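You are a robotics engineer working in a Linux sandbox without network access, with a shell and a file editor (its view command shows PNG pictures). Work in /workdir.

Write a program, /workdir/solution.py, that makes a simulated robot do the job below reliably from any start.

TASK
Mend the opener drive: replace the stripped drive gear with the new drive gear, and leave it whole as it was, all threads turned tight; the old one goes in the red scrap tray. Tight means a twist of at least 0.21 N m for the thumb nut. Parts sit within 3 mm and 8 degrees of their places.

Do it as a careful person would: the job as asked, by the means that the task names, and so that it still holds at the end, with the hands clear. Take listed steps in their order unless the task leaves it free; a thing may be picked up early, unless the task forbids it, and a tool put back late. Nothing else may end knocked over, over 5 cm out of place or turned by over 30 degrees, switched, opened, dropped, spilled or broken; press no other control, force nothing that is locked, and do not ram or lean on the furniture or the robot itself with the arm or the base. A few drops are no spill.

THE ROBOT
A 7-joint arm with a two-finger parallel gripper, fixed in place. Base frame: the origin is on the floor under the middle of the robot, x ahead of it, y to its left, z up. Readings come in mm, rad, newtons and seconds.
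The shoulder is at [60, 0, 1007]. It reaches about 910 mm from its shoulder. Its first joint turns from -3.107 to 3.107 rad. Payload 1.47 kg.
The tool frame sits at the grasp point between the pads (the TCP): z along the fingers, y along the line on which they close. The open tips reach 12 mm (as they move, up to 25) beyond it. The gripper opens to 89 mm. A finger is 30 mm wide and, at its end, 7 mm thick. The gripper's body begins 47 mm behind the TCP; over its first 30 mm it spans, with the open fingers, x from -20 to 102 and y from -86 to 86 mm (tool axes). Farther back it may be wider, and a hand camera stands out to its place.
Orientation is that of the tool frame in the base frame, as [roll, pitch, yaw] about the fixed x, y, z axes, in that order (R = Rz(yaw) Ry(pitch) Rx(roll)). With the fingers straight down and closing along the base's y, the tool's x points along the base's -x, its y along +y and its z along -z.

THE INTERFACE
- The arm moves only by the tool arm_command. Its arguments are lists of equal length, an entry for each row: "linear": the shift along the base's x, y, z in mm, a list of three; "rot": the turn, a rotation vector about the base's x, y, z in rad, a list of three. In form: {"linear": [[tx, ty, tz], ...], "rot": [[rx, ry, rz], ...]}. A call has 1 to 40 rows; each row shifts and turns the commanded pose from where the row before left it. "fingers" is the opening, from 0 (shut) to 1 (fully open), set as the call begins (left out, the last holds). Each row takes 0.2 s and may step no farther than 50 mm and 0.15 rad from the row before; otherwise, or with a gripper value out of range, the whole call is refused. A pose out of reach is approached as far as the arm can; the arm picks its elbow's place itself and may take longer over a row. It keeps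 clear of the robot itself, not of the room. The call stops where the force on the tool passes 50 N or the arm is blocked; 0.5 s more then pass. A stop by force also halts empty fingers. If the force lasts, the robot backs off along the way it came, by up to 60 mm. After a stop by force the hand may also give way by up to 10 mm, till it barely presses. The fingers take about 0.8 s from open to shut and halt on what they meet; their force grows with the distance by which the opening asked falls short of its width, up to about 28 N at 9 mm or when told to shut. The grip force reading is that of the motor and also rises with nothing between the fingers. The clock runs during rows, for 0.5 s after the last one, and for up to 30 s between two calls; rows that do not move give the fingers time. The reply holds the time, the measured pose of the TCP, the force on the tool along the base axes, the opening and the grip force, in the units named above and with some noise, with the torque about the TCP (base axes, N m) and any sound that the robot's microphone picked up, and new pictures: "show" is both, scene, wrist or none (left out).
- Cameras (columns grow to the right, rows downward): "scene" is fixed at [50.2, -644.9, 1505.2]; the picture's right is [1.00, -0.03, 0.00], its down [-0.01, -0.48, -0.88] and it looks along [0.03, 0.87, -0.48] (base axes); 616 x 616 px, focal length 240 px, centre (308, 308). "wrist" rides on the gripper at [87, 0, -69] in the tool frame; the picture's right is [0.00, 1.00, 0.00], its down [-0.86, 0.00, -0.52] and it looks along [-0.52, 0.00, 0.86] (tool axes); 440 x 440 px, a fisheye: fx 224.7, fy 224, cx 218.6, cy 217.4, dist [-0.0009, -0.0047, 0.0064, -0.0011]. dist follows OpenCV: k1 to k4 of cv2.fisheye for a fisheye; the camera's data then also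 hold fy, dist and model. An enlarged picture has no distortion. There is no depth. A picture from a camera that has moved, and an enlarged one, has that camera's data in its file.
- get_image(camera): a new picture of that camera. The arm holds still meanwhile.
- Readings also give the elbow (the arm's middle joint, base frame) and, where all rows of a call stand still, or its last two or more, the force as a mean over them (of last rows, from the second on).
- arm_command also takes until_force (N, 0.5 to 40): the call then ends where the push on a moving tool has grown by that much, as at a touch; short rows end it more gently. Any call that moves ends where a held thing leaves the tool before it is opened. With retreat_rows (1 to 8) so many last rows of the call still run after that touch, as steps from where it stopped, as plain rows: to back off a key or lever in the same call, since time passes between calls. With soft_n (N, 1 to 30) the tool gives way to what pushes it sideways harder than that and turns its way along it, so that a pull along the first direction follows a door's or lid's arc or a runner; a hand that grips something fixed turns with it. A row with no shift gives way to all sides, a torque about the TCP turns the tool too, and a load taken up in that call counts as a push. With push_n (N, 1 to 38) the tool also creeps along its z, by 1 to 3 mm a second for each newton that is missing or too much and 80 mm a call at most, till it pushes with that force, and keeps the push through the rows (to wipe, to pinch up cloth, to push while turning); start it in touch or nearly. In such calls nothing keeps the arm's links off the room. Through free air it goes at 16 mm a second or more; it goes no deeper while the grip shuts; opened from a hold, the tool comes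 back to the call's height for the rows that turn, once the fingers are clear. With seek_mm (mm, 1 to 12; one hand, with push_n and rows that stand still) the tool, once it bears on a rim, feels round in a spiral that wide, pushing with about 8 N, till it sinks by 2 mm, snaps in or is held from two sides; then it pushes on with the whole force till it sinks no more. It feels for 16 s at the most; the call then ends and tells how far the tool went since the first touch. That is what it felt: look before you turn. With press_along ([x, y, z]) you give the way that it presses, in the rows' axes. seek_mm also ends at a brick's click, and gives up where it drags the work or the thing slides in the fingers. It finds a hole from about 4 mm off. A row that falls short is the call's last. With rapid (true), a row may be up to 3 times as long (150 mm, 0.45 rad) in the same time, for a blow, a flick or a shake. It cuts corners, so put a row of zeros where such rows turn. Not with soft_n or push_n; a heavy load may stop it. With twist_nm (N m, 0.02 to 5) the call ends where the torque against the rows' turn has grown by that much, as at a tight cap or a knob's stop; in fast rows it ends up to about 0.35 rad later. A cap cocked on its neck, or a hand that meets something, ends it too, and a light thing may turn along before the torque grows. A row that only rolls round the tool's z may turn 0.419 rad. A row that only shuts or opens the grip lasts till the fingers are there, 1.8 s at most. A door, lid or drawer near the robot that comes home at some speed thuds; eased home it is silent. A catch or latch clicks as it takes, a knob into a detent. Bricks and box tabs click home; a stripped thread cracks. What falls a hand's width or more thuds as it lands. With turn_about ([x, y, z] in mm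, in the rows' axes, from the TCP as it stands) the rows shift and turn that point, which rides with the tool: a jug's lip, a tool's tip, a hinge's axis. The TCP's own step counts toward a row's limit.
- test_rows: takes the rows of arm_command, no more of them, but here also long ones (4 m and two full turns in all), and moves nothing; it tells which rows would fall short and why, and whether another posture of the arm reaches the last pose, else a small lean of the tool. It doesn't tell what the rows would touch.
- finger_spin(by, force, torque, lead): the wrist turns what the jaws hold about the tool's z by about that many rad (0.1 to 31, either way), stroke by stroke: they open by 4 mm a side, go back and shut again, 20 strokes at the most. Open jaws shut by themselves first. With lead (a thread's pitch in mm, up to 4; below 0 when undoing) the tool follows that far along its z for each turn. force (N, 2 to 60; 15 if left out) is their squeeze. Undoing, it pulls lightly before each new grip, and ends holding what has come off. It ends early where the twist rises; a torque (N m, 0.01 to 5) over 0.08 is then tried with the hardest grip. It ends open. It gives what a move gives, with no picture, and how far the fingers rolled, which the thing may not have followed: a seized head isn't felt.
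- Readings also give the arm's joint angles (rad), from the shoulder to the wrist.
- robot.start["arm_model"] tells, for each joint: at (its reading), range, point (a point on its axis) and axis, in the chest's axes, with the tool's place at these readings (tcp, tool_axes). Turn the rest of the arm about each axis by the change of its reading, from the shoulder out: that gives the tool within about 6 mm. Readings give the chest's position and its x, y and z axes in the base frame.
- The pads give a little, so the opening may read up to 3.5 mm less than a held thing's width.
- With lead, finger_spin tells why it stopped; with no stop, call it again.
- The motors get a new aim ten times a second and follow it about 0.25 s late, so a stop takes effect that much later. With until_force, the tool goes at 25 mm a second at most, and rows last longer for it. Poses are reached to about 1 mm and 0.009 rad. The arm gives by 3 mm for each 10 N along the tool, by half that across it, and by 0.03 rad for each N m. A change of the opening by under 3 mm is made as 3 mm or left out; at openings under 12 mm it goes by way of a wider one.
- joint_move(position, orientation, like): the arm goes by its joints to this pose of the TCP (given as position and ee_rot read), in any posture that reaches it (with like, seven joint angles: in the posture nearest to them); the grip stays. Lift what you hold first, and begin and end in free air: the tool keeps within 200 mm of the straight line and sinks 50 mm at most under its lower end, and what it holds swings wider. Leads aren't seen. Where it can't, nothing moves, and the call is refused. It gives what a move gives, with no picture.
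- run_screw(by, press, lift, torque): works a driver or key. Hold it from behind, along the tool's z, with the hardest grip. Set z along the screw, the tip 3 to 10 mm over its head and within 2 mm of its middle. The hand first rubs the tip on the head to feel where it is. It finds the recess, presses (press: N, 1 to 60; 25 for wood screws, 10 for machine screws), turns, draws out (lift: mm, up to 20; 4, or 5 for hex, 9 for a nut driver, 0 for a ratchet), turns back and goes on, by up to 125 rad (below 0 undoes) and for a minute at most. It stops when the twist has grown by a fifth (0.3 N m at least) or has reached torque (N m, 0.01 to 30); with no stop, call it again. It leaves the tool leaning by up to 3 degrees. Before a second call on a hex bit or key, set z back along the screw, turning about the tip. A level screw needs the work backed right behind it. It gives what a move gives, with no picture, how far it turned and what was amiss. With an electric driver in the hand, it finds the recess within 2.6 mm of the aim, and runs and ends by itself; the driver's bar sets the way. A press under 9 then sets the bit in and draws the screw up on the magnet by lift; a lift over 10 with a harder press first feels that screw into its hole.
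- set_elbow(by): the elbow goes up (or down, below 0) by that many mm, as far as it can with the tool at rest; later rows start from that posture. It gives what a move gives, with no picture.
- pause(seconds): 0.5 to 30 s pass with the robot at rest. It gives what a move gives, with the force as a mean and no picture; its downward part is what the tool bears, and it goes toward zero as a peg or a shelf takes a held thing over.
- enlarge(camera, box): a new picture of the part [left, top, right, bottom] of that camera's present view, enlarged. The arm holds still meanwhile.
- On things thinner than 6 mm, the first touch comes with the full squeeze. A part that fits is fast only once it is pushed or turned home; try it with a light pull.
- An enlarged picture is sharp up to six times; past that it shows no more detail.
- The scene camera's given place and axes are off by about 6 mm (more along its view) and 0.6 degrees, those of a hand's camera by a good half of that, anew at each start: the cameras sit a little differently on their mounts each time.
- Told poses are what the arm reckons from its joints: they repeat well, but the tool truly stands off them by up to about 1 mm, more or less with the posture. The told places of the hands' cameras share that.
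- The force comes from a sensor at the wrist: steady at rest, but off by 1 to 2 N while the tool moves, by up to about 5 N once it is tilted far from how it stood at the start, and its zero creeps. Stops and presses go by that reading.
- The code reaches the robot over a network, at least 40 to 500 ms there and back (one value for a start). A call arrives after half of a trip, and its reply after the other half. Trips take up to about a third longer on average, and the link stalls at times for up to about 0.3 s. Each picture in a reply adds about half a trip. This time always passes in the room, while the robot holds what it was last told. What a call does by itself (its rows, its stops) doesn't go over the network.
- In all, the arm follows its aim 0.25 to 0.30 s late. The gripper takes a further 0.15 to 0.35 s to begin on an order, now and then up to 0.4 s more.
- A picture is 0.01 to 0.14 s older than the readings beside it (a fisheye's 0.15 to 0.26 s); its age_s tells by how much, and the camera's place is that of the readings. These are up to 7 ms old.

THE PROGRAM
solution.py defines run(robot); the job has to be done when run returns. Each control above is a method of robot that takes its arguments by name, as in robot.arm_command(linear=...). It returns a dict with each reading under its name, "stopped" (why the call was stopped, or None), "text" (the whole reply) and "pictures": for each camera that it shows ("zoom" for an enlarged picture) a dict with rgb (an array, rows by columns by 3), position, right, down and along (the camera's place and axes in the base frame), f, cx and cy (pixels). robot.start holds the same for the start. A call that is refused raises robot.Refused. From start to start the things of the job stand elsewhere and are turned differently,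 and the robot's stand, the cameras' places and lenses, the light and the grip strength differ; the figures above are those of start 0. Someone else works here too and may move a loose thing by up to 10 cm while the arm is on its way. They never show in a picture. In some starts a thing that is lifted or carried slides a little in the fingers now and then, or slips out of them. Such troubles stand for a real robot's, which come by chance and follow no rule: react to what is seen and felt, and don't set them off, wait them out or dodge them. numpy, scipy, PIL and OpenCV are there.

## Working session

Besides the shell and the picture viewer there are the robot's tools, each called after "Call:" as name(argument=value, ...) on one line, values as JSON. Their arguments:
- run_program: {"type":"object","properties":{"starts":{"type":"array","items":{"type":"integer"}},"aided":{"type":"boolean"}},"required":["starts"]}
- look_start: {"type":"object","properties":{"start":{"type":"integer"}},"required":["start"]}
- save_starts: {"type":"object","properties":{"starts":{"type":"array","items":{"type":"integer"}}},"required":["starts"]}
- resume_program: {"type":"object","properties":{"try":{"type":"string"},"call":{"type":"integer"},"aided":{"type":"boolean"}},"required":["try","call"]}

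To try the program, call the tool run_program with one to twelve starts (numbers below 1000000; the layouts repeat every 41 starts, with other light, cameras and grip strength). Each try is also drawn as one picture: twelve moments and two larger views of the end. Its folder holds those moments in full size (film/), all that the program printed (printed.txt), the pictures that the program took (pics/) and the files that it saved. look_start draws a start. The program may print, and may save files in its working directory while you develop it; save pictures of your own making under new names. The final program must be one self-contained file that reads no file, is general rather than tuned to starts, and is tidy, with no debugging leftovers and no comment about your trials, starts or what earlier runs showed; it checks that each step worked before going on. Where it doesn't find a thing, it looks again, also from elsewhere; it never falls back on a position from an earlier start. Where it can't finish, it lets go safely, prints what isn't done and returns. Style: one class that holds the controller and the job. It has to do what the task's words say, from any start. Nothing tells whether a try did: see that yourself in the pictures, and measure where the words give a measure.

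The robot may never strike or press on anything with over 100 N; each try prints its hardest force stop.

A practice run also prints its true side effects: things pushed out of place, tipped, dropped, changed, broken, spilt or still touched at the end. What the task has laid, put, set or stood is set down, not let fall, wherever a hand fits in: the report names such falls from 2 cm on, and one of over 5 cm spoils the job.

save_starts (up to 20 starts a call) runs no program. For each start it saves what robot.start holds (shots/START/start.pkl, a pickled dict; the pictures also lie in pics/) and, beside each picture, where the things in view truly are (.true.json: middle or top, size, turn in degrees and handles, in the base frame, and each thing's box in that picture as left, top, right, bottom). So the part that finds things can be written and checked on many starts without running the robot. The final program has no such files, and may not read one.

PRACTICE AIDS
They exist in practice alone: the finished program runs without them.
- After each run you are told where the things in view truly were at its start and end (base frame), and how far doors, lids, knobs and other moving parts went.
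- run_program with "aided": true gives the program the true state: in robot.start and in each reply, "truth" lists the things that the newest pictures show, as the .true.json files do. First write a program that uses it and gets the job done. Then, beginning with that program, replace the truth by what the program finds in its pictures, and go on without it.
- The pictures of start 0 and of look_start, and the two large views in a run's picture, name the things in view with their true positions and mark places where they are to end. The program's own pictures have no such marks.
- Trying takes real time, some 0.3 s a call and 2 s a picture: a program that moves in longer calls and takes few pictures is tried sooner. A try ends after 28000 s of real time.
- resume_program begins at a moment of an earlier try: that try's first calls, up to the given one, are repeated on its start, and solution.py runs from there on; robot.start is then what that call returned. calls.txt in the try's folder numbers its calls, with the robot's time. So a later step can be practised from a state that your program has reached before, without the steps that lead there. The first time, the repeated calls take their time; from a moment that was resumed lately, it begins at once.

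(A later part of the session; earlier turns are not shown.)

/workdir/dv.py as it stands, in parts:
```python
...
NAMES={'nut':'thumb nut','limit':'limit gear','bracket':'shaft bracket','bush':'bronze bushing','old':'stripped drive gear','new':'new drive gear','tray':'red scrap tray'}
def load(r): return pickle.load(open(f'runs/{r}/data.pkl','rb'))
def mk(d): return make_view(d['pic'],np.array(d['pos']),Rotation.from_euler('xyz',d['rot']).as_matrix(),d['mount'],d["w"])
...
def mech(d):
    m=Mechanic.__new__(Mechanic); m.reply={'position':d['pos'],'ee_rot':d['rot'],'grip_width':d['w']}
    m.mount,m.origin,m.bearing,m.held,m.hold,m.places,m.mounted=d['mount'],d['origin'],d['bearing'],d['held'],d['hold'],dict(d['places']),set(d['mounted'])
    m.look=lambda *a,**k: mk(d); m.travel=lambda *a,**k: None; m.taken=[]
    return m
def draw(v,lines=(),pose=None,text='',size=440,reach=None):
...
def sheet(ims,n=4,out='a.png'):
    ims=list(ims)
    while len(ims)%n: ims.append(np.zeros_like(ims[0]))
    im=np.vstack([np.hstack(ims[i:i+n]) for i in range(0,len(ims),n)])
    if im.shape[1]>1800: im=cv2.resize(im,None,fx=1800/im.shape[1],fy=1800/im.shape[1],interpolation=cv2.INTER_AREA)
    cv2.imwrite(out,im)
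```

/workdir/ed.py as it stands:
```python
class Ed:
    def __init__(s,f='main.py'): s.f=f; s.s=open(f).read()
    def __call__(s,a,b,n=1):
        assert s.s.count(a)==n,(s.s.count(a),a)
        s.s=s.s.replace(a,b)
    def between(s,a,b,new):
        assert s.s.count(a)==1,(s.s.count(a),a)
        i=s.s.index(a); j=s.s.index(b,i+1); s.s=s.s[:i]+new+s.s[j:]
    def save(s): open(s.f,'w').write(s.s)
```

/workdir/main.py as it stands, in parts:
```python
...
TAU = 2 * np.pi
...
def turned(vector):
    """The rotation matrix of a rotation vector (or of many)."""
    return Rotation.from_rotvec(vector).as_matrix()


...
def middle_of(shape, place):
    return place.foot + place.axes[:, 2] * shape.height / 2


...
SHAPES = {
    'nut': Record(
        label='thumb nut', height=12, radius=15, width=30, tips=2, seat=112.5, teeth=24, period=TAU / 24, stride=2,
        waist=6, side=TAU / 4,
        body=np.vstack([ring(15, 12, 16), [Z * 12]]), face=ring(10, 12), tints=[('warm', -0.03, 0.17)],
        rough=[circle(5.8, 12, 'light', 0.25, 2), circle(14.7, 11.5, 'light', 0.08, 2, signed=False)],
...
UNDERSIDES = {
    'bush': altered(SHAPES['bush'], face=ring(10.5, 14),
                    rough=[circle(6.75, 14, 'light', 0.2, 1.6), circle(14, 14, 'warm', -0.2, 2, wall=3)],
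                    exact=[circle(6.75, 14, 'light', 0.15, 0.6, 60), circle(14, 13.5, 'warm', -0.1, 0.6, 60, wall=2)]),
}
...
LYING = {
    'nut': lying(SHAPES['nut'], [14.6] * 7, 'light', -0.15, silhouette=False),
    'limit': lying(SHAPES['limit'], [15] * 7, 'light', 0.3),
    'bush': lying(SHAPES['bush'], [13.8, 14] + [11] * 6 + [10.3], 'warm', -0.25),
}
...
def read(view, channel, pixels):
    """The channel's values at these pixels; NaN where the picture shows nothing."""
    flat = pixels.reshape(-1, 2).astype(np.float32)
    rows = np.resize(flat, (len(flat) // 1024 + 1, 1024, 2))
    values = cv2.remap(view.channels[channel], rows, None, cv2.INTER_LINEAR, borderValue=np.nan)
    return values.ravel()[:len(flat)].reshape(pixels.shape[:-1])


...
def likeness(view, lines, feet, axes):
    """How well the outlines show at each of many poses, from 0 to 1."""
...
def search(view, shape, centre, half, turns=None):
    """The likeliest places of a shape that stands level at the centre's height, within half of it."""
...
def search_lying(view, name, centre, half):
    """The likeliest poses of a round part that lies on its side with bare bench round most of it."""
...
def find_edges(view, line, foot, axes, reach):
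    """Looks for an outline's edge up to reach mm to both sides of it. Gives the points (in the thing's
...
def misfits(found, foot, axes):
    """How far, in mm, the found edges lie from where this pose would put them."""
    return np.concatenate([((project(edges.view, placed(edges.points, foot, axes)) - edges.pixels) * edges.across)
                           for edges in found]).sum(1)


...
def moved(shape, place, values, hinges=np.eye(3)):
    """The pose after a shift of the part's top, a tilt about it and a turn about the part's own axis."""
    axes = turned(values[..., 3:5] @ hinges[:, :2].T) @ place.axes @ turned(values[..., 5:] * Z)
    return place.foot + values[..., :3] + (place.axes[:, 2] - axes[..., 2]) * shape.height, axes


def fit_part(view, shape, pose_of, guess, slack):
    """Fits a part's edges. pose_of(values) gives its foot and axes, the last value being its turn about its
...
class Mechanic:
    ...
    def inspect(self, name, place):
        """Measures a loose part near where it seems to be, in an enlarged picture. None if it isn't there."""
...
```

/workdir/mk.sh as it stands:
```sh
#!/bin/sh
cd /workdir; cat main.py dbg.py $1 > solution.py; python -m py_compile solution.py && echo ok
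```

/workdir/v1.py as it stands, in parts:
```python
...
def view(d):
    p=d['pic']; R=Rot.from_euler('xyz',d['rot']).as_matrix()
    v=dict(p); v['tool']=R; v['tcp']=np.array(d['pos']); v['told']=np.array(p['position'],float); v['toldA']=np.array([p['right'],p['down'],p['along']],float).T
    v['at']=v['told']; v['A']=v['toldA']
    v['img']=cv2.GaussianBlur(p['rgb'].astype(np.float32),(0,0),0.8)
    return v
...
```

View /workdir/a.png

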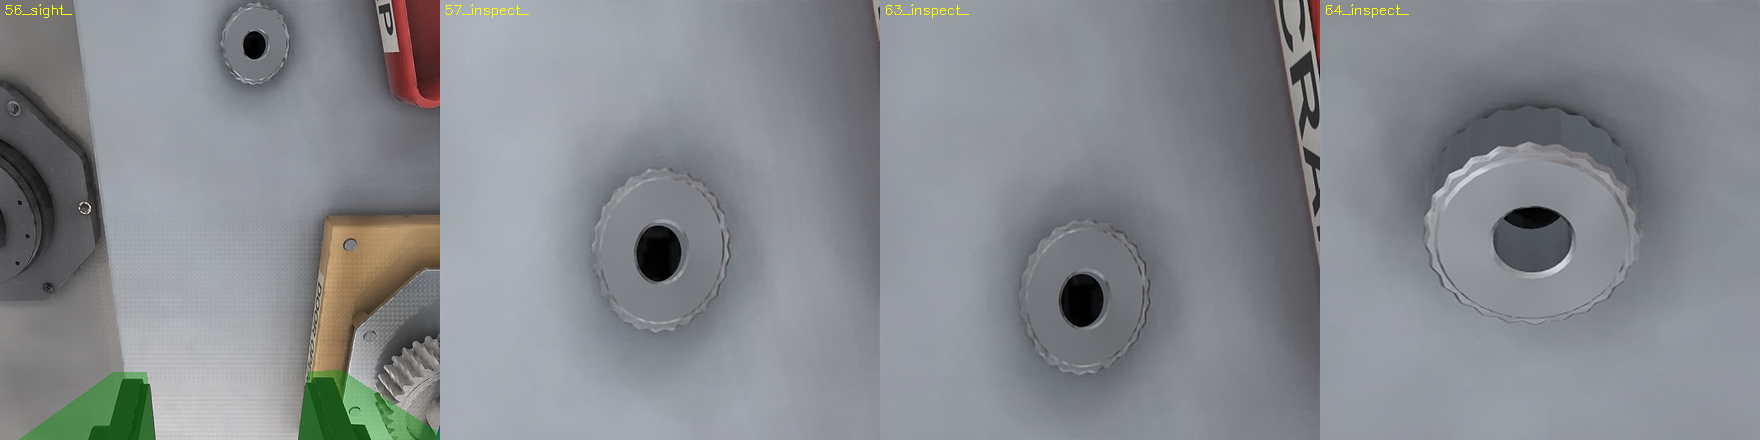

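```bash
cd /workdir; cat > x6.py <<'E'
from dv import *
D=load('032_start91'); sh=SHAPES['nut']; ims=[]
for k in (57,63,64):
    d=D[k]; v=mk(d); b=d['origin'][2]
    c=np.array([162.65,540.67,b])
    st=search(v,sh,c,12); ly=search_lying(v,'nut',c,12)
    print(k,[round(p.score,2) for p in st],[round(p.score,2) for p in ly])
    flat=fit_part(v,sh,lambda values: moved(sh,st[0],values),np.zeros(6),np.array([6,6,.4,1e-3,1e-3,.3]))
    print(flat.foot,flat.score,likeness(v,sh.rough,flat.foot,flat.axes),[( (np.abs(misfits([find_edges(v,l,flat.foot,flat.axes,.5)],flat.foot,flat.axes))<.3).sum(),len(l.points)) for l in sh.exact])
    ims.append(draw(v,sh.exact,(flat.foot,flat.axes),reach=.5,size=600))
sheet(ims,3)
E
python x6.py
```

```text
57 [np.float64(0.79)] [np.float64(0.48), np.float64(0.39), np.float64(0.16)]
[163.03 541.12 739.67] 0.3010752688172043 0.7989221419952721 [(np.int64(10), 30), (np.int64(28), 96), (np.int64(16), 60)]
63 [np.float64(0.81)] [np.float64(0.49), np.float64(0.32), np.float64(0.21)]
[162.98 541.04 739.65] 0.3279569892473118 0.7761995836711457 [(np.int64(11), 30), (np.int64(31), 96), (np.int64(18), 60)]
64 [np.float64(0.88)] [np.float64(0.46), np.float64(0.19), np.float64(0.12)]
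[163.07 541.49 739.56] 0.8172043010752689 0.8660709350480981 [(np.int64(29), 30), (np.int64(85), 96), (np.int64(39), 60)]
```

View /workdir/a.png

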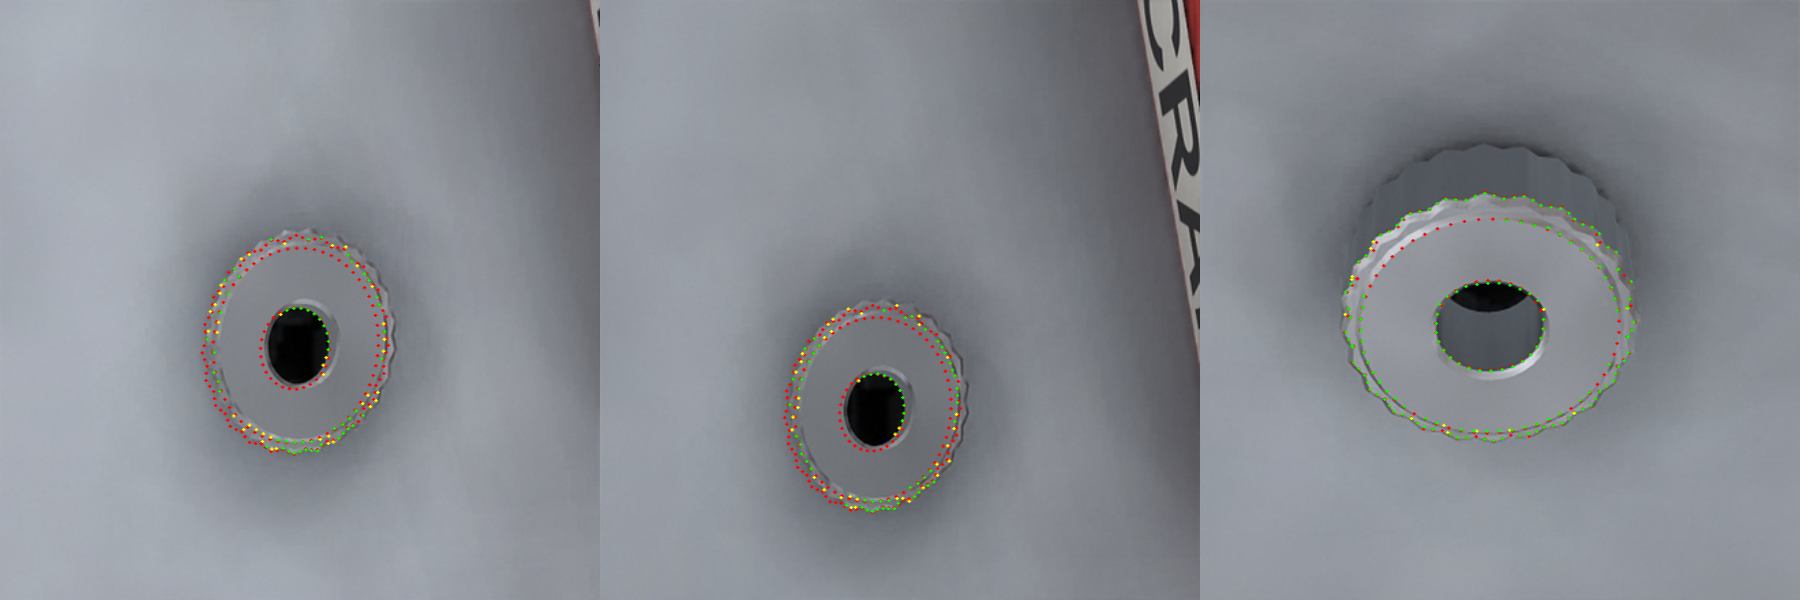

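```bash
cd /workdir; cat > x7.py <<'E'
from dv import *
import glob,os
for r in sorted(glob.glob('runs/02[4-6]*'))+['runs/032_start91']:
    if not os.path.exists(r+'/data.pkl'): continue
    f=r+'/log.txt' if os.path.exists(r+'/log.txt') else r+'/printed.txt'
    L=open(f).read().split('\n'); D=load(r[5:]); out=[]
    for i,l in enumerate(L):
        m=re.search(r'> inspect \((\w+), P\(\[([^\]]*)\] yaw (\S+) tilt (\S+)',l)
        if not m or m.group(1) not in LYING or not 66<float(m.group(4))<114: continue
        k=int(re.search(r'view (\d+)',L[i+1]).group(1)); d=D[k]; name=m.group(1); sh=SHAPES[name]
        t=d['truth'].get(NAMES[name]); foot=np.array(m.group(2).split(),float)
        if not t or np.linalg.norm((foot-t['centre'])[:2])>22: continue
        c=np.append(t['centre'][:2],d['origin'][2]); v=mk(d)
        st=[p for s in (SHAPES,UNDERSIDES) if name in s for p in search(v,s[name],c,12)]; ly=search_lying(v,name,c,12)
        out.append('%s%d:%.2f/%.2f'%(name,t['tilt'],max([p.score for p in st]+[0]),max([p.score for p in ly]+[0])))
    if out: print(r[5:],' '.join(out))
E
python x7.py
```

```text
025_start42 nut90:0.56/0.12 nut90:0.57/0.89 nut90:0.55/0.65 nut90:0.58/0.64
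025_start56 nut90:0.62/0.91 nut90:0.64/0.80 limit90:0.58/0.88 limit90:0.60/0.81 nut90:0.65/0.00 nut90:0.67/0.86 nut90:0.64/0.74
025_start57 nut90:0.65/0.91 nut90:0.68/0.86 nut90:0.58/0.83 bush108:0.65/0.67 bush108:0.42/0.88 bush108:0.46/0.68 bush108:0.16/0.94 bush108:0.51/0.69 bush108:0.39/0.89 bush108:0.50/0.67 bush108:0.16/0.94 bush108:0.58/0.66 bush108:0.40/0.89 bush108:0.57/0.69 bush108:0.20/0.95 bush108:0.52/0.66 bush108:0.57/0.90 nut90:0.59/0.85 nut90:0.55/0.73 nut90:0.55/0.73
025_start59 nut90:0.58/0.79 nut90:0.58/0.00 nut90:0.59/0.80 bush107:0.59/0.67 bush107:0.47/0.86 bush108:0.40/0.00 bush107:0.11/0.92 bush107:0.50/0.86 bush107:0.09/0.92 bush107:0.49/0.85 bush107:0.10/0.92 bush107:0.50/0.85 bush107:0.08/0.92 bush107:0.50/0.85 bush107:0.10/0.92 bush107:0.49/0.85 bush107:0.10/0.92 bush107:0.49/0.86 bush107:0.10/0.92 bush107:0.50/0.86 bush107:0.11/0.92 bush107:0.49/0.85 bush107:0.10/0.92 bush107:0.48/0.86 bush107:0.09/0.91 bush107:0.50/0.86 nut90:0.59/0.82 nut90:0.59/0.82 nut90:0.57/0.79 nut90:0.53/0.00 nut90:0.58/0.71
025_start60 nut90:0.58/0.87 nut90:0.54/0.83 nut90:0.56/0.86 bush107:0.58/0.70 bush107:0.52/0.87 bush108:0.47/0.65 bush108:0.53/0.87 nut90:0.56/0.83 nut90:0.58/0.82 nut90:0.56/0.77 nut90:0.56/0.00 nut90:0.52/0.79 nut90:0.57/0.80
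026_start66 limit90:0.52/0.00 limit90:0.43/0.00
032_start91 nut0:0.79/0.47 nut0:0.86/0.25 nut0:0.98/0.21
```

```bash
cd /workdir; python - <<'E'
from ed import Ed
rep=Ed()
rep('''            found = search_lying(view, name, np.append(middle_of(shape, place)[:2], bench), 12)
            if not found or found[0].score < 0.45:
                return None
            unmoved = np.linalg.norm(middle_of(shape, found[0]) - middle_of(shape, place)) < 3
            return place if unmoved and place.score > found[0].score + 0.1 else found[0]
''','''            return still_lying(view, name, place, bench)
''')
rep('''def find_edges(''','''def still_lying(view, name, place, bench):
    """The pose of a part that seemed to lie on its side, from a closer view. None if it doesn't lie there."""
    shape = SHAPES[name]
    middle = middle_of(shape, place)
    found = search_lying(view, name, np.append(middle[:2], bench), 12)
    standing = search(view, shape, np.append(middle[:2], bench), 12)
    if not found or found[0].score < 0.45 or standing and standing[0].score > max(0.72, found[0].score + 0.1):
        return None
    unmoved = np.linalg.norm(middle_of(shape, found[0]) - middle) < 3
    return place if unmoved and place.score > found[0].score + 0.1 else found[0]


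def find_edges(''')
rep.save()
E
sed -n 455,500p runs/032_start88/log.txt | sed 's/  */ /g' | cut -c1-200 | grep -v elbow; sed -n 515,528p runs/032_start91/log.txt | sed 's/  */ /g' | cut -c1-200
```

```text
 > inspect (bush, P([563.58 339.92 740.04] yaw -45.0 tilt 0.0 sc 0.98)) t436 call 275
 * view 38
 ~ fit P([563.14 339.04 740.3 ] yaw -45.0 tilt 0.2 sc 0.01)
 ~ fit P([563.58 339.92 740.04] yaw -45.0 tilt 0.0 sc 0.00)
 < inspect None TRUE [601.0, 299.0, 747.0] tilt 0 cpu 0.3
 < approach None cpu 0.6
 < pick False cpu 0.6
 > locate (bush) {'fallen': True} t437 call 277
 . 278 t440 [ 0. 0. 82.97] [-0. -0. 0.] () -> [564.3, 339.8, 903.5] F [-0.4, -0.6, -0.3] T 0.01 w 33.7 q7 -1.728 q3 0.112 
 . 279 t441 [-0.12 -0. 0. ] [ 0. 0. -0.] ((fingers, 0.38)) -> [564.3, 339.8, 903.3] F [-0.5, -0.7, 0.0] T 0.01 w 33.7 q7 -1.728 q3 0.112 
 > sight (bush, [563.58 339.92 740.04], 110, (0, 30, 65, 100)) t441 call 279
 * view 39
 ~ search bronze bushing (P([600.58 298.92 740.07] yaw 0.0 tilt 0.0 sc 0.93), P([593.08 310.92 740.07] yaw 0.0 tilt 0.0 sc 0.29), P([501.58 415.92 740.07] yaw 0.0 tilt 0.0 sc 0.08), P([534.58 450.42 7
 ~ search bronze bushing (P([501.52 418.05 770.07] yaw 0.0 tilt 0.0 sc 0.08), P([536.02 451.05 770.07] yaw 0.0 tilt 0.0 sc 0.06), P([525.52 439.05 770.07] yaw 0.0 tilt 0.0 sc 0.04), P([509.02 434.55 7
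 ~ search bronze bushing (P([530.02 443.55 805.07] yaw 0.0 tilt 0.0 sc 0.08), P([501.52 418.05 805.07] yaw 0.0 tilt 0.0 sc 0.06), P([518.02 434.55 805.07] yaw 0.0 tilt 0.0 sc 0.04), P([518.02 419.55 8
 ~ search bronze bushing (P([519.52 431.55 840.07] yaw 0.0 tilt 0.0 sc 0.10), P([503.02 416.55 840.07] yaw 0.0 tilt 0.0 sc 0.05))
 ~ search bronze bushing (P([600.58 300.42 740.07] yaw 0.0 tilt 0.0 sc 0.57), P([501.58 420.42 740.07] yaw 0.0 tilt 0.0 sc 0.07), P([531.58 450.42 740.07] yaw 0.0 tilt 0.0 sc 0.04), P([519.58 442.92 7
 ~ search bronze bushing (P([534.52 452.55 770.07] yaw 0.0 tilt 0.0 sc 0.05), P([500.02 422.55 770.07] yaw 0.0 tilt 0.0 sc 0.04), P([522.52 442.05 770.07] yaw 0.0 tilt 0.0 sc 0.03), P([549.52 452.55 7
 ~ search bronze bushing (P([522.52 439.05 805.07] yaw 0.0 tilt 0.0 sc 0.07), P([503.02 419.55 805.07] yaw 0.0 tilt 0.0 sc 0.03), P([537.52 439.05 805.07] yaw 0.0 tilt 0.0 sc 0.01), P([522.52 424.05 8
 ~ search bronze bushing (P([504.52 419.55 840.07] yaw 0.0 tilt 0.0 sc 0.02))
 > inspect (bush, P([600.58 298.92 740.07] yaw 0.0 tilt 0.0 sc 0.93)) t442 call 281
 * view 40
 ~ fit P([602.56 297.72 738.13] yaw 6.3 tilt 0.3 sc 0.97)
 ~ fit P([602.07 298.26 738.94] yaw 4.6 tilt 0.9 sc 0.52)
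 < inspect P([601.7 298.64 740.05] yaw 36.2 tilt 0.0 sc 0.99) ERR [ 0.7 -0.36 0.05] yaw -5.8 tilt 0.0 vs 0 cpu 0.3
 < sight True ERR [ 0.7 -0.36 0.05] yaw 3.0 tilt 0.0 vs 0 cpu 0.4
 < locate None cpu 0.4
 > pick (bush) t442 call 282
 > approach (bush) t442 call 282
 > plan_grasp (bush) t442 call 282
 < plan_grasp (4.91, 0.00, 0.00, 0.00) cpu 0.3
 . 283 t445 [ 38. -41.28 0. ] [-0. -0. -0.59] ((fingers, 0.38)) -> [601.5, 299.3, 903.5] F [-0.7, -0.3, -0.3] T 0.01 w 33.7 q7 -1.279 q3 -0.037 
 . 284 t447 [ 0. -0.06 -83.69] [ 0. -0. -0.] () -> [601.6, 298.6, 819.8] F [-0.4, -0.6, 0.2] T 0.01 w 33.7 q7 -1.279 q3 -0.023 
 > inspect (bush, P([601.7 298.64 740.05] yaw -45.0 tilt 0.0 sc 0.99)) t447 call 284
 * view 41
 ~ fit P([601.52 298.36 739.56] yaw -45.0 tilt 0.0 sc 0.95)
 ~ fit P([601.44 298.9 740.29] yaw -45.1 tilt 0.6 sc 0.54)
 < inspect P([601.47 298.65 740.06] yaw -27.1 tilt 0.0 sc 1.00) ERR [ 0.47 -0.35 0.06] yaw -1.6 tilt 0.0 vs 0 cpu 0.3
 < approach (4.91, 0.00, 0.00, 0.00) cpu 0.6
 . 287 t452 [ -0.23 0. -49.99] [0. 0. 0.] ((until_force, 8)) -> [602.0, 299.0, 770.0] F [-0.2, -0.7, 0.2] T 0.01 w 33.7 q7 -1.278 q3 -0.016 
 . 288 t453 [0. 0. 0.] [0. 0. 0.] ((fingers, 0.00)) -> [602.1, 298.9, 770.2] F [-0.2, -0.7, 0.1] T 0.01 w 22.0 q7 -1.278 q3 -0.016 
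 . 289 t458 [ 0. 0. 136.84] [ 0. -0. -0.] () -> [601.6, 298.6, 906.2] F [-0.6, -0.5, -0.6] T 0.0 w 22.0 q7 -1.269 q3 0.0 
 < pick True cpu 0.6
 > measure_hold () t458 call 289
 * view 42
 ~ fit P([602.05 298.4 875.54] yaw -45.0 tilt 0.1 sc 0.87)
 > measure_hold () t466 call 303
 * view 44
 ~ fit P([345.64 502.87 876.28] yaw -45.3 tilt 0.3 sc 0.92)
 < measure_hold True ERR [-0.33 -0.13 -0.72] yaw -0.3 tilt 0.3 vs 0 hold P([-1.15 0.26 26.8 ] yaw -179.9 tilt 179.5 sc -1.00) pitch -0.009 cpu 0.2
 . 306 t469 [ 0. -0.07 -5.42] [-0. -0. 0.] () -> [345.1, 503.4, 897.6] F [0.4, 0.4, -0.9] T 0.01 w 36.0 q7 -1.145 q3 0.499 
 . 307 t470 [ 0. -0.63 0. ] [0. 0. 0.] () -> [345.4, 502.7, 897.8] F [0.3, 0.3, -1.0] T 0.01 w 36.0 q7 -1.148 q3 0.499 
 > slide_on (85.50) t470 call 307
 . 308 t476 [ 0. 0. -48.8] [ 0. 0. -0.] ((until_force, 10)) -> [345.5, 502.4, 854.6] F [0.0, 0.0, 0.6] T 0.01 w 36.0 q7 -1.122 q3 0.48 stopped in row 25: the force on the tool changed by as much as wa
 > measure_hold () t476 call 308
 * view 45
 ~ fit P([346.74 501.35 824.59] yaw -45.4 tilt 0.2 sc 0.78)
 < measure_hold True ERR [ 0.75 -0.66 -0.41] yaw -0.4 tilt 0.2 vs 0 hold P([-1.9 0.05 29.99] yaw -179.8 tilt 179.7 sc -1.00) pitch -0.004 cpu 0.2
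 < slide_on True cpu 0.2
 . 311 t479 [0. 0. 0.] [0. 0. 0.] ((fingers, 0.54)) -> [345.5, 502.6, 854.7] F [0.5, 0.4, 0.3] T 0.0 w 47.5 q7 -1.127 q3 0.482 
```

```bash
cd /workdir; ./mk.sh; python - <<'E'
from dv import *
D=load('032_start91')
for k in (63,64):
    m=mech(D[k]); p=Record(foot=np.array([165.38,553.05,754.4]),axes=turned(Z*np.radians(-95))@turned(Y*TAU/4),score=.5)
    print(m.inspect('nut',p))
E
```

```text
ok
None
None
```

Call:
run_program(starts=[94,95,96,97,98,99,100,101,102,103,104,105], aided=true)

```text
start 94: the program ran to its end; ended at 822 s after 428 calls; force stops 0; side effects: none; picture: runs/033_start94/film.png
truly, at the start (base frame, mm): new drive gear middle [598.0, 491.0, 758.0], turned -69.0 degrees; shaft bracket middle [417.0, 502.0, 830.0], turned -45.0 degrees; limit gear middle [417.0, 502.0, 844.0], turned -45.0 degrees; thumb nut middle [417.0, 502.0, 858.0], turned -45.0 degrees; stripped drive gear middle [417.0, 502.0, 804.0], turned -45.0 degrees; scrap top [223.0, 589.0, 744.0], turned -50.0 degrees; red scrap tray middle [223.0, 589.0, 755.0], turned -50.0 degrees
truly, at the end (base frame, mm): new drive gear middle [418.0, 502.0, 804.0], turned 135.0 degrees; shaft bracket middle [417.0, 503.0, 830.0], turned -45.0 degrees; limit gear middle [417.0, 503.0, 844.0], turned -46.0 degrees; thumb nut middle [417.0, 502.0, 858.0], turned -169.0 degrees; stripped drive gear middle [221.0, 589.0, 762.0], turned -45.0 degrees; scrap top [223.0, 589.0, 744.0], turned -50.0 degrees; red scrap tray middle [223.0, 589.0, 755.0], turned -50.0 degrees; leaflet middle [623.0, 748.0, 873.0], turned -33.0 degrees
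The drive is mended and the stripped gear is in the scrap tray.
END t 821.8 calls 428 views 58

start 95: the program ran to its end; ended at 405 s after 322 calls; force stops 0; side effects: none; picture: runs/033_start95/film.png
truly, at the start (base frame, mm): new drive gear middle [478.0, 417.0, 758.0], turned 62.0 degrees; shaft bracket middle [346.0, 502.0, 830.0], turned -45.0 degrees; limit gear middle [346.0, 502.0, 844.0], turned -45.0 degrees; thumb nut middle [346.0, 502.0, 858.0], turned -45.0 degrees; stripped drive gear middle [346.0, 502.0, 804.0], turned -45.0 degrees; scrap top [153.0, 630.0, 744.0], turned -49.0 degrees
truly, at the end (base frame, mm): new drive gear middle [478.0, 417.0, 758.0], turned 62.0 degrees; shaft bracket middle [346.0, 502.0, 830.0], turned -45.0 degrees; limit gear middle [346.0, 502.0, 844.0], turned -45.0 degrees; thumb nut middle [346.0, 502.0, 858.0], turned -45.0 degrees; stripped drive gear middle [346.0, 502.0, 804.0], turned -45.0 degrees; scrap top [153.0, 630.0, 744.0], turned -49.0 degrees; red scrap tray middle [153.0, 630.0, 755.0], turned -49.0 degrees; leaflet middle [477.0, 729.0, 873.0], turned -55.0 degrees
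Stopped: the thumb nut could not be brought to its place. Not done: take off the thumb nut, take off the limit gear, take off the shaft bracket, take off the bronze bushing, look at the scrap tray, scrap the stripped gear, fit the new drive gear, fit the bronze bushing, fit the shaft bracket, fit the limit gear, fit the thumb nut.
END t 404.7 calls 322 views 134

start 96: the program ran to its end; ended at 720 s after 477 calls; force stops 0; side effects: none; picture: runs/033_start96/film.png
truly, at the start (base frame, mm): new drive gear middle [565.0, 423.0, 758.0], turned -25.0 degrees; shaft bracket middle [417.0, 502.0, 830.0], turned -45.0 degrees; limit gear middle [417.0, 502.0, 844.0], turned -45.0 degrees; thumb nut middle [417.0, 502.0, 858.0], turned -45.0 degrees; stripped drive gear middle [417.0, 502.0, 804.0], turned -45.0 degrees; scrap top [292.0, 685.0, 744.0], turned -6.0 degrees
truly, at the end (base frame, mm): new drive gear middle [417.0, 503.0, 804.0], turned 136.0 degrees; shaft bracket middle [418.0, 502.0, 830.0], turned -45.0 degrees; limit gear middle [418.0, 502.0, 844.0], turned -48.0 degrees; thumb nut middle [417.0, 502.0, 858.0], turned -167.0 degrees; stripped drive gear middle [271.0, 667.0, 762.0], turned -45.0 degrees; scrap top [292.0, 685.0, 744.0], turned -6.0 degrees; red scrap tray middle [292.0, 685.0, 755.0], turned -6.0 degrees; leaflet middle [645.0, 731.0, 873.0], turned -57.0 degrees
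The drive is mended and the stripped gear is in the scrap tray.
END t 720.1 calls 477 views 62

start 97: the program ran to its end; ended at 705 s after 461 calls; force stops 0; side effects: none; picture: runs/033_start97/film.png
truly, at the start (base frame, mm): new drive gear middle [539.0, -145.0, 758.0], turned 8.0 degrees; shaft bracket middle [650.0, -40.0, 830.0], turned -90.0 degrees; limit gear middle [650.0, -40.0, 844.0], turned -90.0 degrees; thumb nut middle [650.0, -40.0, 858.0], turned -90.0 degrees; stripped drive gear middle [650.0, -40.0, 804.0], turned -90.0 degrees; scrap top [627.0, 168.0, 744.0], turned -98.0 degrees; seed fence middle [534.0, 425.0, 763.0], turned -90.0 degrees; feeder perch middle [623.0, 425.0, 771.0], turned -90.0 degrees; seed fence middle [576.0, 425.0, 763.0], turned -90.0 degrees; red scrap tray middle [627.0, 168.0, 755.0], turned -98.0 degrees; feeder perch middle [665.0, 425.0, 771.0], turned -90.0 degrees
truly, at the end (base frame, mm): new drive gear middle [650.0, -40.0, 804.0], turned -90.0 degrees; shaft bracket middle [650.0, -39.0, 830.0], turned -90.0 degrees; limit gear middle [650.0, -39.0, 844.0], turned -93.0 degrees; thumb nut middle [650.0, -40.0, 858.0], turned 140.0 degrees; stripped drive gear middle [625.0, 170.0, 762.0], turned -90.0 degrees; scrap top [627.0, 168.0, 744.0], turned -98.0 degrees; red scrap tray middle [627.0, 168.0, 755.0], turned -98.0 degrees; leaflet middle [870.0, 20.0, 873.0], turned -105.0 degrees
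The drive is mended and the stripped gear is in the scrap tray.
END t 705.1 calls 461 views 59

start 98: the program ran to its end; ended at 825 s after 475 calls; force stops 0; side effects: none; picture: runs/033_start98/film.png
truly, at the start (base frame, mm): new drive gear middle [456.0, 223.0, 758.0], turned 157.0 degrees; shaft bracket middle [382.0, 396.0, 830.0], turned -45.0 degrees; limit gear middle [382.0, 396.0, 844.0], turned -45.0 degrees; thumb nut middle [382.0, 396.0, 858.0], turned -45.0 degrees; stripped drive gear middle [382.0, 396.0, 804.0], turned -45.0 degrees; scrap top [250.0, 504.0, 744.0], turned -34.0 degrees; red scrap tray middle [250.0, 504.0, 755.0], turned -34.0 degrees
truly, at the end (base frame, mm): new drive gear middle [382.0, 397.0, 804.0], turned -45.0 degrees; shaft bracket middle [382.0, 397.0, 830.0], turned -45.0 degrees; limit gear middle [382.0, 396.0, 844.0], turned -48.0 degrees; thumb nut middle [382.0, 396.0, 858.0], turned 64.0 degrees; stripped drive gear middle [252.0, 502.0, 762.0], turned -45.0 degrees; scrap top [250.0, 504.0, 744.0], turned -34.0 degrees; red scrap tray middle [250.0, 504.0, 755.0], turned -34.0 degrees
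The drive is mended and the stripped gear is in the scrap tray.
END t 824.9 calls 475 views 65

start 99: the program ran to its end; ended at 745 s after 462 calls; force stops 0; side effects: none; picture: runs/033_start99/film.png
truly, at the start (base frame, mm): new drive gear middle [483.0, 555.0, 758.0], turned -137.0 degrees; shaft bracket middle [417.0, 431.0, 830.0], turned -45.0 degrees; limit gear middle [417.0, 431.0, 844.0], turned -45.0 degrees; thumb nut middle [417.0, 431.0, 858.0], turned -45.0 degrees; stripped drive gear middle [417.0, 431.0, 804.0], turned -45.0 degrees; scrap top [314.0, 598.0, 744.0], turned -14.0 degrees; feeder perch middle [69.0, 741.0, 771.0], turned -45.0 degrees; seed fence middle [6.0, 678.0, 763.0], turned -45.0 degrees; seed fence middle [36.0, 708.0, 763.0], turned -45.0 degrees; red scrap tray middle [314.0, 598.0, 755.0], turned -14.0 degrees; feeder perch middle [99.0, 771.0, 771.0], turned -45.0 degrees
truly, at the end (base frame, mm): new drive gear middle [417.0, 432.0, 804.0], turned 135.0 degrees; shaft bracket middle [417.0, 432.0, 830.0], turned -46.0 degrees; limit gear middle [417.0, 431.0, 844.0], turned -49.0 degrees; thumb nut middle [417.0, 431.0, 858.0], turned 6.0 degrees; stripped drive gear middle [316.0, 599.0, 762.0], turned -45.0 degrees; scrap top [314.0, 598.0, 744.0], turned -14.0 degrees; red scrap tray middle [314.0, 598.0, 755.0], turned -14.0 degrees
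The drive is mended and the stripped gear is in the scrap tray.
END t 745.1 calls 462 views 61

start 100: the program ran to its end; ended at 732 s after 464 calls; force stops 0; side effects: none; picture: runs/033_start100/film.png
truly, at the start (base frame, mm): new drive gear middle [558.0, -92.0, 758.0], turned -54.0 degrees; shaft bracket middle [600.0, 60.0, 830.0], turned -90.0 degrees; limit gear middle [600.0, 60.0, 844.0], turned -90.0 degrees; thumb nut middle [600.0, 60.0, 858.0], turned -90.0 degrees; stripped drive gear middle [600.0, 60.0, 804.0], turned -90.0 degrees; scrap top [578.0, 289.0, 744.0], turned -111.0 degrees
truly, at the end (base frame, mm): new drive gear middle [600.0, 60.0, 804.0], turned -90.0 degrees; shaft bracket middle [600.0, 60.0, 830.0], turned -91.0 degrees; limit gear middle [600.0, 61.0, 844.0], turned -93.0 degrees; thumb nut middle [600.0, 60.0, 858.0], turned -30.0 degrees; stripped drive gear middle [580.0, 289.0, 762.0], turned -87.0 degrees; scrap top [578.0, 289.0, 744.0], turned -111.0 degrees; red scrap tray middle [578.0, 289.0, 755.0], turned -111.0 degrees
The drive is mended and the stripped gear is in the scrap tray.
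END t 732.4 calls 464 views 63

start 101: the program ran to its end; ended at 827 s after 443 calls; force stops 0; side effects: none; picture: runs/033_start101/film.png
truly, at the start (base frame, mm): new drive gear middle [553.0, 450.0, 758.0], turned -59.0 degrees; shaft bracket middle [453.0, 537.0, 830.0], turned -45.0 degrees; thumb nut middle [453.0, 537.0, 858.0], turned -45.0 degrees; stripped drive gear middle [453.0, 537.0, 804.0], turned -45.0 degrees; scrap top [267.0, 595.0, 744.0], turned -43.0 degrees; red scrap tray middle [267.0, 595.0, 755.0], turned -43.0 degrees
truly, at the end (base frame, mm): new drive gear middle [453.0, 538.0, 804.0], turned -44.0 degrees; shaft bracket middle [452.0, 538.0, 830.0], turned -45.0 degrees; limit gear middle [452.0, 538.0, 844.0], turned -46.0 degrees; thumb nut middle [453.0, 537.0, 858.0], turned -178.0 degrees; stripped drive gear middle [267.0, 595.0, 762.0], turned -45.0 degrees; scrap top [267.0, 595.0, 744.0], turned -43.0 degrees; red scrap tray middle [267.0, 595.0, 755.0], turned -43.0 degrees
The drive is mended and the stripped gear is in the scrap tray.
END t 826.8 calls 443 views 60

start 102: the program ran to its end; ended at 544 s after 351 calls; force stops 0; side effects: og bushing on the floor; picture: runs/033_start102/film.png
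truly, at the start (base frame, mm): new drive gear middle [601.0, 22.0, 758.0], turned 42.0 degrees; shaft bracket middle [700.0, 60.0, 830.0], turned -90.0 degrees; limit gear middle [700.0, 60.0, 844.0], turned -90.0 degrees; thumb nut middle [700.0, 60.0, 858.0], turned -90.0 degrees; stripped drive gear middle [700.0, 60.0, 804.0], turned -90.0 degrees; scrap top [711.0, 256.0, 744.0], turned -112.0 degrees
truly, at the end (base frame, mm): new drive gear middle [700.0, 61.0, 804.0], turned -89.0 degrees; bronze bushing middle [740.0, 215.0, 7.0], turned 80.0 degrees; shaft bracket middle [556.0, -94.0, 745.0], turned -90.0 degrees; limit gear middle [610.0, 179.0, 748.0], turned -90.0 degrees; thumb nut middle [583.0, 123.0, 746.0], turned 92.0 degrees; stripped drive gear middle [711.0, 255.0, 762.0], turned -90.0 degrees; scrap top [711.0, 256.0, 744.0], turned -112.0 degrees; red scrap tray middle [711.0, 256.0, 755.0], turned -112.0 degrees; leaflet middle [954.0, 134.0, 873.0], turned -91.0 degrees
Stopped: the bronze bushing was not found. Not done: fit the bronze bushing, fit the shaft bracket, fit the limit gear, fit the thumb nut.
END t 543.7 calls 351 views 67

start 103: the program ran to its end; ended at 688 s after 462 calls; force stops 0; side effects: none; picture: runs/033_start103/film.png
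truly, at the start (base frame, mm): new drive gear middle [583.0, 42.0, 758.0], turned 11.0 degrees; shaft bracket middle [700.0, 60.0, 830.0], turned -90.0 degrees; thumb nut middle [700.0, 60.0, 858.0], turned -90.0 degrees; stripped drive gear middle [700.0, 60.0, 804.0], turned -90.0 degrees; scrap top [627.0, 276.0, 744.0], turned -80.0 degrees
truly, at the end (base frame, mm): new drive gear middle [700.0, 60.0, 804.0], turned -89.0 degrees; shaft bracket middle [700.0, 61.0, 830.0], turned -91.0 degrees; limit gear middle [700.0, 60.0, 844.0], turned -92.0 degrees; thumb nut middle [700.0, 60.0, 858.0], turned 124.0 degrees; stripped drive gear middle [625.0, 274.0, 762.0], turned -90.0 degrees; scrap top [627.0, 276.0, 744.0], turned -80.0 degrees; red scrap tray middle [627.0, 276.0, 755.0], turned -80.0 degrees; leaflet middle [924.0, 85.0, 873.0], turned -91.0 degrees
The drive is mended and the stripped gear is in the scrap tray.
END t 687.6 calls 462 views 60

start 104: the program ran to its end; ended at 778 s after 461 calls; force stops 0; side effects: none; picture: runs/033_start104/film.png
truly, at the start (base frame, mm): new drive gear middle [414.0, 276.0, 758.0], turned 83.0 degrees; shaft bracket middle [382.0, 467.0, 830.0], turned -45.0 degrees; limit gear middle [382.0, 467.0, 844.0], turned -45.0 degrees; thumb nut middle [382.0, 467.0, 858.0], turned -45.0 degrees; stripped drive gear middle [382.0, 467.0, 804.0], turned -45.0 degrees; scrap top [256.0, 620.0, 744.0], turned -15.0 degrees; red scrap tray middle [256.0, 620.0, 755.0], turned -15.0 degrees
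truly, at the end (base frame, mm): new drive gear middle [382.0, 467.0, 804.0], turned -45.0 degrees; bronze bushing middle [382.0, 467.0, 829.0], turned -47.0 degrees; shaft bracket middle [382.0, 467.0, 830.0], turned -45.0 degrees; limit gear middle [382.0, 467.0, 844.0], turned -49.0 degrees; thumb nut middle [382.0, 467.0, 858.0], turned -30.0 degrees; stripped drive gear middle [256.0, 622.0, 762.0], turned -45.0 degrees; scrap top [256.0, 620.0, 744.0], turned -15.0 degrees; red scrap tray middle [256.0, 620.0, 755.0], turned -15.0 degrees
The drive is mended and the stripped gear is in the scrap tray.
END t 778.2 calls 461 views 59

start 105: the program ran to its end; ended at 676 s after 451 calls; force stops 0; side effects: none; picture: runs/033_start105/film.png
truly, at the start (base frame, mm): new drive gear middle [573.0, 486.0, 758.0], turned -7.0 degrees; shaft bracket middle [417.0, 573.0, 830.0], turned -45.0 degrees; limit gear middle [417.0, 573.0, 844.0], turned -45.0 degrees; thumb nut middle [417.0, 573.0, 858.0], turned -45.0 degrees; stripped drive gear middle [417.0, 573.0, 804.0], turned -45.0 degrees; scrap top [255.0, 651.0, 744.0], turned -30.0 degrees
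truly, at the end (base frame, mm): new drive gear middle [418.0, 573.0, 804.0], turned -45.0 degrees; shaft bracket middle [417.0, 573.0, 830.0], turned -45.0 degrees; limit gear middle [417.0, 573.0, 844.0], turned -48.0 degrees; thumb nut middle [417.0, 573.0, 858.0], turned -13.0 degrees; stripped drive gear middle [256.0, 650.0, 762.0], turned -45.0 degrees; scrap top [255.0, 651.0, 744.0], turned -30.0 degrees; red scrap tray middle [255.0, 651.0, 755.0], turned -30.0 degrees; leaflet middle [530.0, 809.0, 873.0], turned -36.0 degrees
The drive is mended and the stripped gear is in the scrap tray.
END t 675.5 calls 451 views 61
```

```bash
cd /workdir; sed -n 30,100p runs/033_start95/log.txt | sed 's/  */ /g' | cut -c1-230 | grep -v elbow
```

```text
 * view 9
 . 33 t40 [-27.02 -29.5 58. ] [-0. -0. 0.] ((fingers, 1.00)) -> [329.1, 475.7, 959.4] F [0.0, 0.2, 0.5] T 0.0 w 88.8 q7 1.735 q3 -0.312 
 . 34 t41 [ 0. -0.6 0. ] [-0. -0. -0.] ((fingers, 1.00)) -> [329.8, 474.4, 959.8] F [0.1, 0.2, 0.3] T 0.0 w 88.8 q7 1.733 q3 -0.312 
 * view 10
 < calibrate True mount [7.34 1.46 0.5 ] [ -2.88 -13.89 29.01] origin [354.57 502.57 745.66] -46.89 TRUE [346.0, 502.0, 830.0] -45.0 cpu 0.3
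< find_drive None cpu 2.5
> locate (new) t42 call 36
 . 37 t44 [ 49.9 -85.95 50.66] [ 0. 0. -0.08] ((fingers, 1.00)) -> [379.5, 388.4, 1010.9] F [0.3, -0.2, 0.4] T -0.01 w 88.8 q7 1.672 q3 -0.375 
 > sight (new, [ 379.5 388.5 1010.9], 300, (0)) t45 call 38
 * view 11
 ~ search new drive gear (P([477. 406. 745.66] yaw 0.0 tilt 0.0 sc 0.96), P([527. 521. 745.66] yaw 0.0 tilt 0.0 sc 0.41), P([364.5 646. 745.66] yaw 0.0 tilt 0.0 sc 0.38), P([459.5 628.5 745.66] yaw 0.0 tilt 0.0 sc 0.38))
 > inspect (new, P([477. 406. 745.66] yaw 0.0 tilt 0.0 sc 0.96)) t46 call 40
 * view 12
 ~ fit P([475.32 407.39 745.61] yaw 3.7 tilt 1.2 sc 0.89)
 < inspect P([475.62 407.01 745.75] yaw 59.8 tilt 0.0 sc 0.85) ERR [ -2.38 -10. 5.75] yaw -2.2 tilt 0.0 vs 0 cpu 0.2
 < sight True ERR [ -2.38 -10. 5.75] yaw -2.2 tilt 0.0 vs 0 cpu 0.5
< locate None cpu 0.5
> locate (tray) t46 call 41
 . 42 t48 [0. 0. 0.] [-0. -0. 0.] ((fingers, 1.00)) -> [379.5, 388.5, 1010.9] F [0.2, 0.1, 0.2] T 0.0 w 88.8 q7 1.672 q3 -0.375 
 > sight (tray, [ 379.5 388.5 1010.9], 300, (0)) t49 call 43
 * view 13
 ~ search scrap tray (P([154.5 638.5 745.66] yaw 40.1 tilt 0.0 sc 0.85), P([219.5 573.5 745.66] yaw 51.6 tilt 0.0 sc 0.08), P([229.5 688.5 745.66] yaw 22.9 tilt 0.0 sc 0.05), P([ 89.5 573.5 745.66] yaw 57.3 tilt 0.0 sc 0.04))
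 < sight True ERR [1.5 8.5 5.66] yaw -0.9 tilt 0.0 vs 0 cpu 0.2
< locate None cpu 0.2
> bring (nut, None) t50 call 45
 > pick (nut) t50 call 45
 > unscrew () t50 call 45
 . 46 t53 [ -24.54 114.01 -102. ] [-0. -0. -0.14] ((fingers, 1.00)) -> [355.0, 502.5, 908.7] F [-0.1, -0.3, 0.1] T 0.0 w 88.8 q7 1.89 q3 -0.342 
 . 48 t55 [0. 0. 0.] [0. 0. 0.] ((fingers, 0.47)) -> [354.8, 501.9, 909.5] F [-0.1, -0.2, 0.3] T 0.0 w 41.7 q7 1.89 q3 -0.342 
 . 49 t57 [0. 0. 0.] [-0. -0. -0.11] () -> [354.7, 502.0, 909.8] F [0.2, 0.0, 0.2] T 0.0 w 41.7 q7 1.995 q3 -0.356 
 . 50 t59 [ 0. 0. -24.34] [ 0. 0. -0.] () -> [355.2, 502.4, 887.9] F [-1.1, -1.2, 5.0] T 0.03 w 42.0 q7 1.988 q3 -0.347 
 . 51 t60 [-0.03 0. -2.44] [0. 0. 0.] () -> [355.4, 502.5, 887.7] F [-2.1, -2.8, 8.5] T 0.05 w 42.3 q7 1.984 q3 -0.346 
 . 52 t61 [0. 0. 0.] [0. 0. 0.] ((fingers, 0.00)) -> [355.0, 503.9, 889.1] F [-2.3, -1.6, 10.9] T 0.01 w 0.0 q7 1.995 q3 -0.347 
 . 53 t63 [0. 0. 0.] [0. 0. 0.] ((fingers, 0.47)) -> [355.4, 503.7, 888.6] F [0.0, 0.1, 1.2] T 0.0 w 42.0 q7 1.995 q3 -0.347 
 < unscrew RAISED InterruptedError()
 < pick RAISED InterruptedError()
 > recover (nut) t63 call 53
 . 54 t64 [0. 0. 0.] [0. 0. 0.] ((fingers, 0.47)) -> [355.3, 503.8, 888.6] F [-0.3, 0.0, 1.0] T 0.0 w 42.0 q7 1.995 q3 -0.347 
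 > on_shaft (nut) t66 call 55
 . 56 t68 [ 0. 0. 21.56] [-0. 0. 0.] () -> [354.9, 502.3, 903.9] F [-0.1, -0.1, 0.3] T 0.0 w 42.0 q7 2.002 q3 -0.349 
 . 57 t68 [0. 0. 4.16] [-0. 0. -0.] () -> [354.5, 502.2, 908.6] F [-0.5, -0.2, 0.2] T 0.0 w 42.0 q7 2.004 q3 -0.351 
 . 58 t74 [-0.23 0. 0. ] [0. 0. 3.39] ((fingers, 1.00)) -> [354.7, 502.6, 907.8] F [-0.1, -0.4, 0.4] T 0.0 w 88.5 q7 -1.223 q3 0.187 
 * view 14
 ~ fit P([355.79 502.73 866.75] yaw -58.8 tilt 5.4 sc 0.12)
 < on_shaft None TRUE [346.0, 502.0, 858.0] tilt 0 cpu 0.1
 > locate (nut) {'fallen': True} t76 call 60
 . 61 t78 [0. 0. 0.26] [-0. -0. 0.] ((fingers, 0.47)) -> [354.8, 502.6, 908.6] F [-0.3, -0.3, 0.1] T 0.0 w 41.7 q7 -1.222 q3 0.187 
 > sight (nut, [354.57 502.57 858.16], 110, (0, 30, 65, 100)) t78 call 61
 * view 15
 ~ search thumb nut (P([394.57 396.57 745.66] yaw 0.0 tilt 0.0 sc 0.68), P([460.57 452.57 745.66] yaw 0.0 tilt 0.0 sc 0.65), P([378.57 400.57 745.66] yaw 0.0 tilt 0.0 sc 0.59), P([368.57 452.57 745.66] yaw 0.0 tilt 0.0 sc 0.54))
 ~ search thumb nut (P([380.57 418.57 775.66] yaw 0.0 tilt 0.0 sc 0.70), P([444.57 466.57 775.66] yaw 0.0 tilt 0.0 sc 0.67), P([386.57 456.57 775.66] yaw 0.0 tilt 0.0 sc 0.60), P([396.57 470.57 775.66] yaw 0.0 tilt 0.0 sc 0.55))
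 ~ search thumb nut (P([356.57 452.57 810.66] yaw 0.0 tilt 0.0 sc 0.77), P([414.57 488.57 810.66] yaw 0.0 tilt 0.0 sc 0.66), P([366.57 440.57 810.66] yaw 0.0 tilt 0.0 sc 0.64), P([370.57 508.57 810.66] yaw 0.0 tilt 0.0 sc 0.58))
 ~ search thumb nut (P([342.57 476.57 845.66] yaw 0.0 tilt 0.0 sc 0.69), P([352.57 504.57 845.66] yaw 0.0 tilt 0.0 sc 0.69), P([384.57 508.57 845.66] yaw 0.0 tilt 0.0 sc 0.60), P([400.57 554.57 845.66] yaw 0.0 tilt 0.0 sc 0.46))
 > inspect (nut, P([356.57 452.57 810.66] yaw 0.0 tilt 0.0 sc 0.77)) t79 call 63
 * view 16
 ~ fit P([357.15 452.62 812.63] yaw -8.6 tilt 1.4 sc 0.15)
 < inspect None TRUE [346.0, 502.0, 858.0] tilt 0 cpu 0.2
 > inspect (nut, P([380.57 418.57 775.66] yaw 0.0 tilt 0.0 sc 0.70)) t79 call 64
 * view 17
 ~ fit P([380.98 418.36 775.75] yaw -2.6 tilt 1.3 sc 0.12)
 < inspect None TRUE [346.0, 502.0, 858.0] tilt 0 cpu 0.2
 > inspect (nut, P([342.57 476.57 845.66] yaw 0.0 tilt 0.0 sc 0.69)) t79 call 65
 * view 18
 ~ fit P([343.46 477.67 845.59] yaw -4.7 tilt 3.7 sc 0.12)
 < inspect None TRUE [346.0, 502.0, 858.0] tilt 0 cpu 0.2
 > inspect (nut, P([394.57 396.57 745.66] yaw 0.0 tilt 0.0 sc 0.68)) t79 call 66
 * view 19
 ~ fit P([394.11 397.23 745.78] yaw -6.1 tilt 2.1 sc 0.08)
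```

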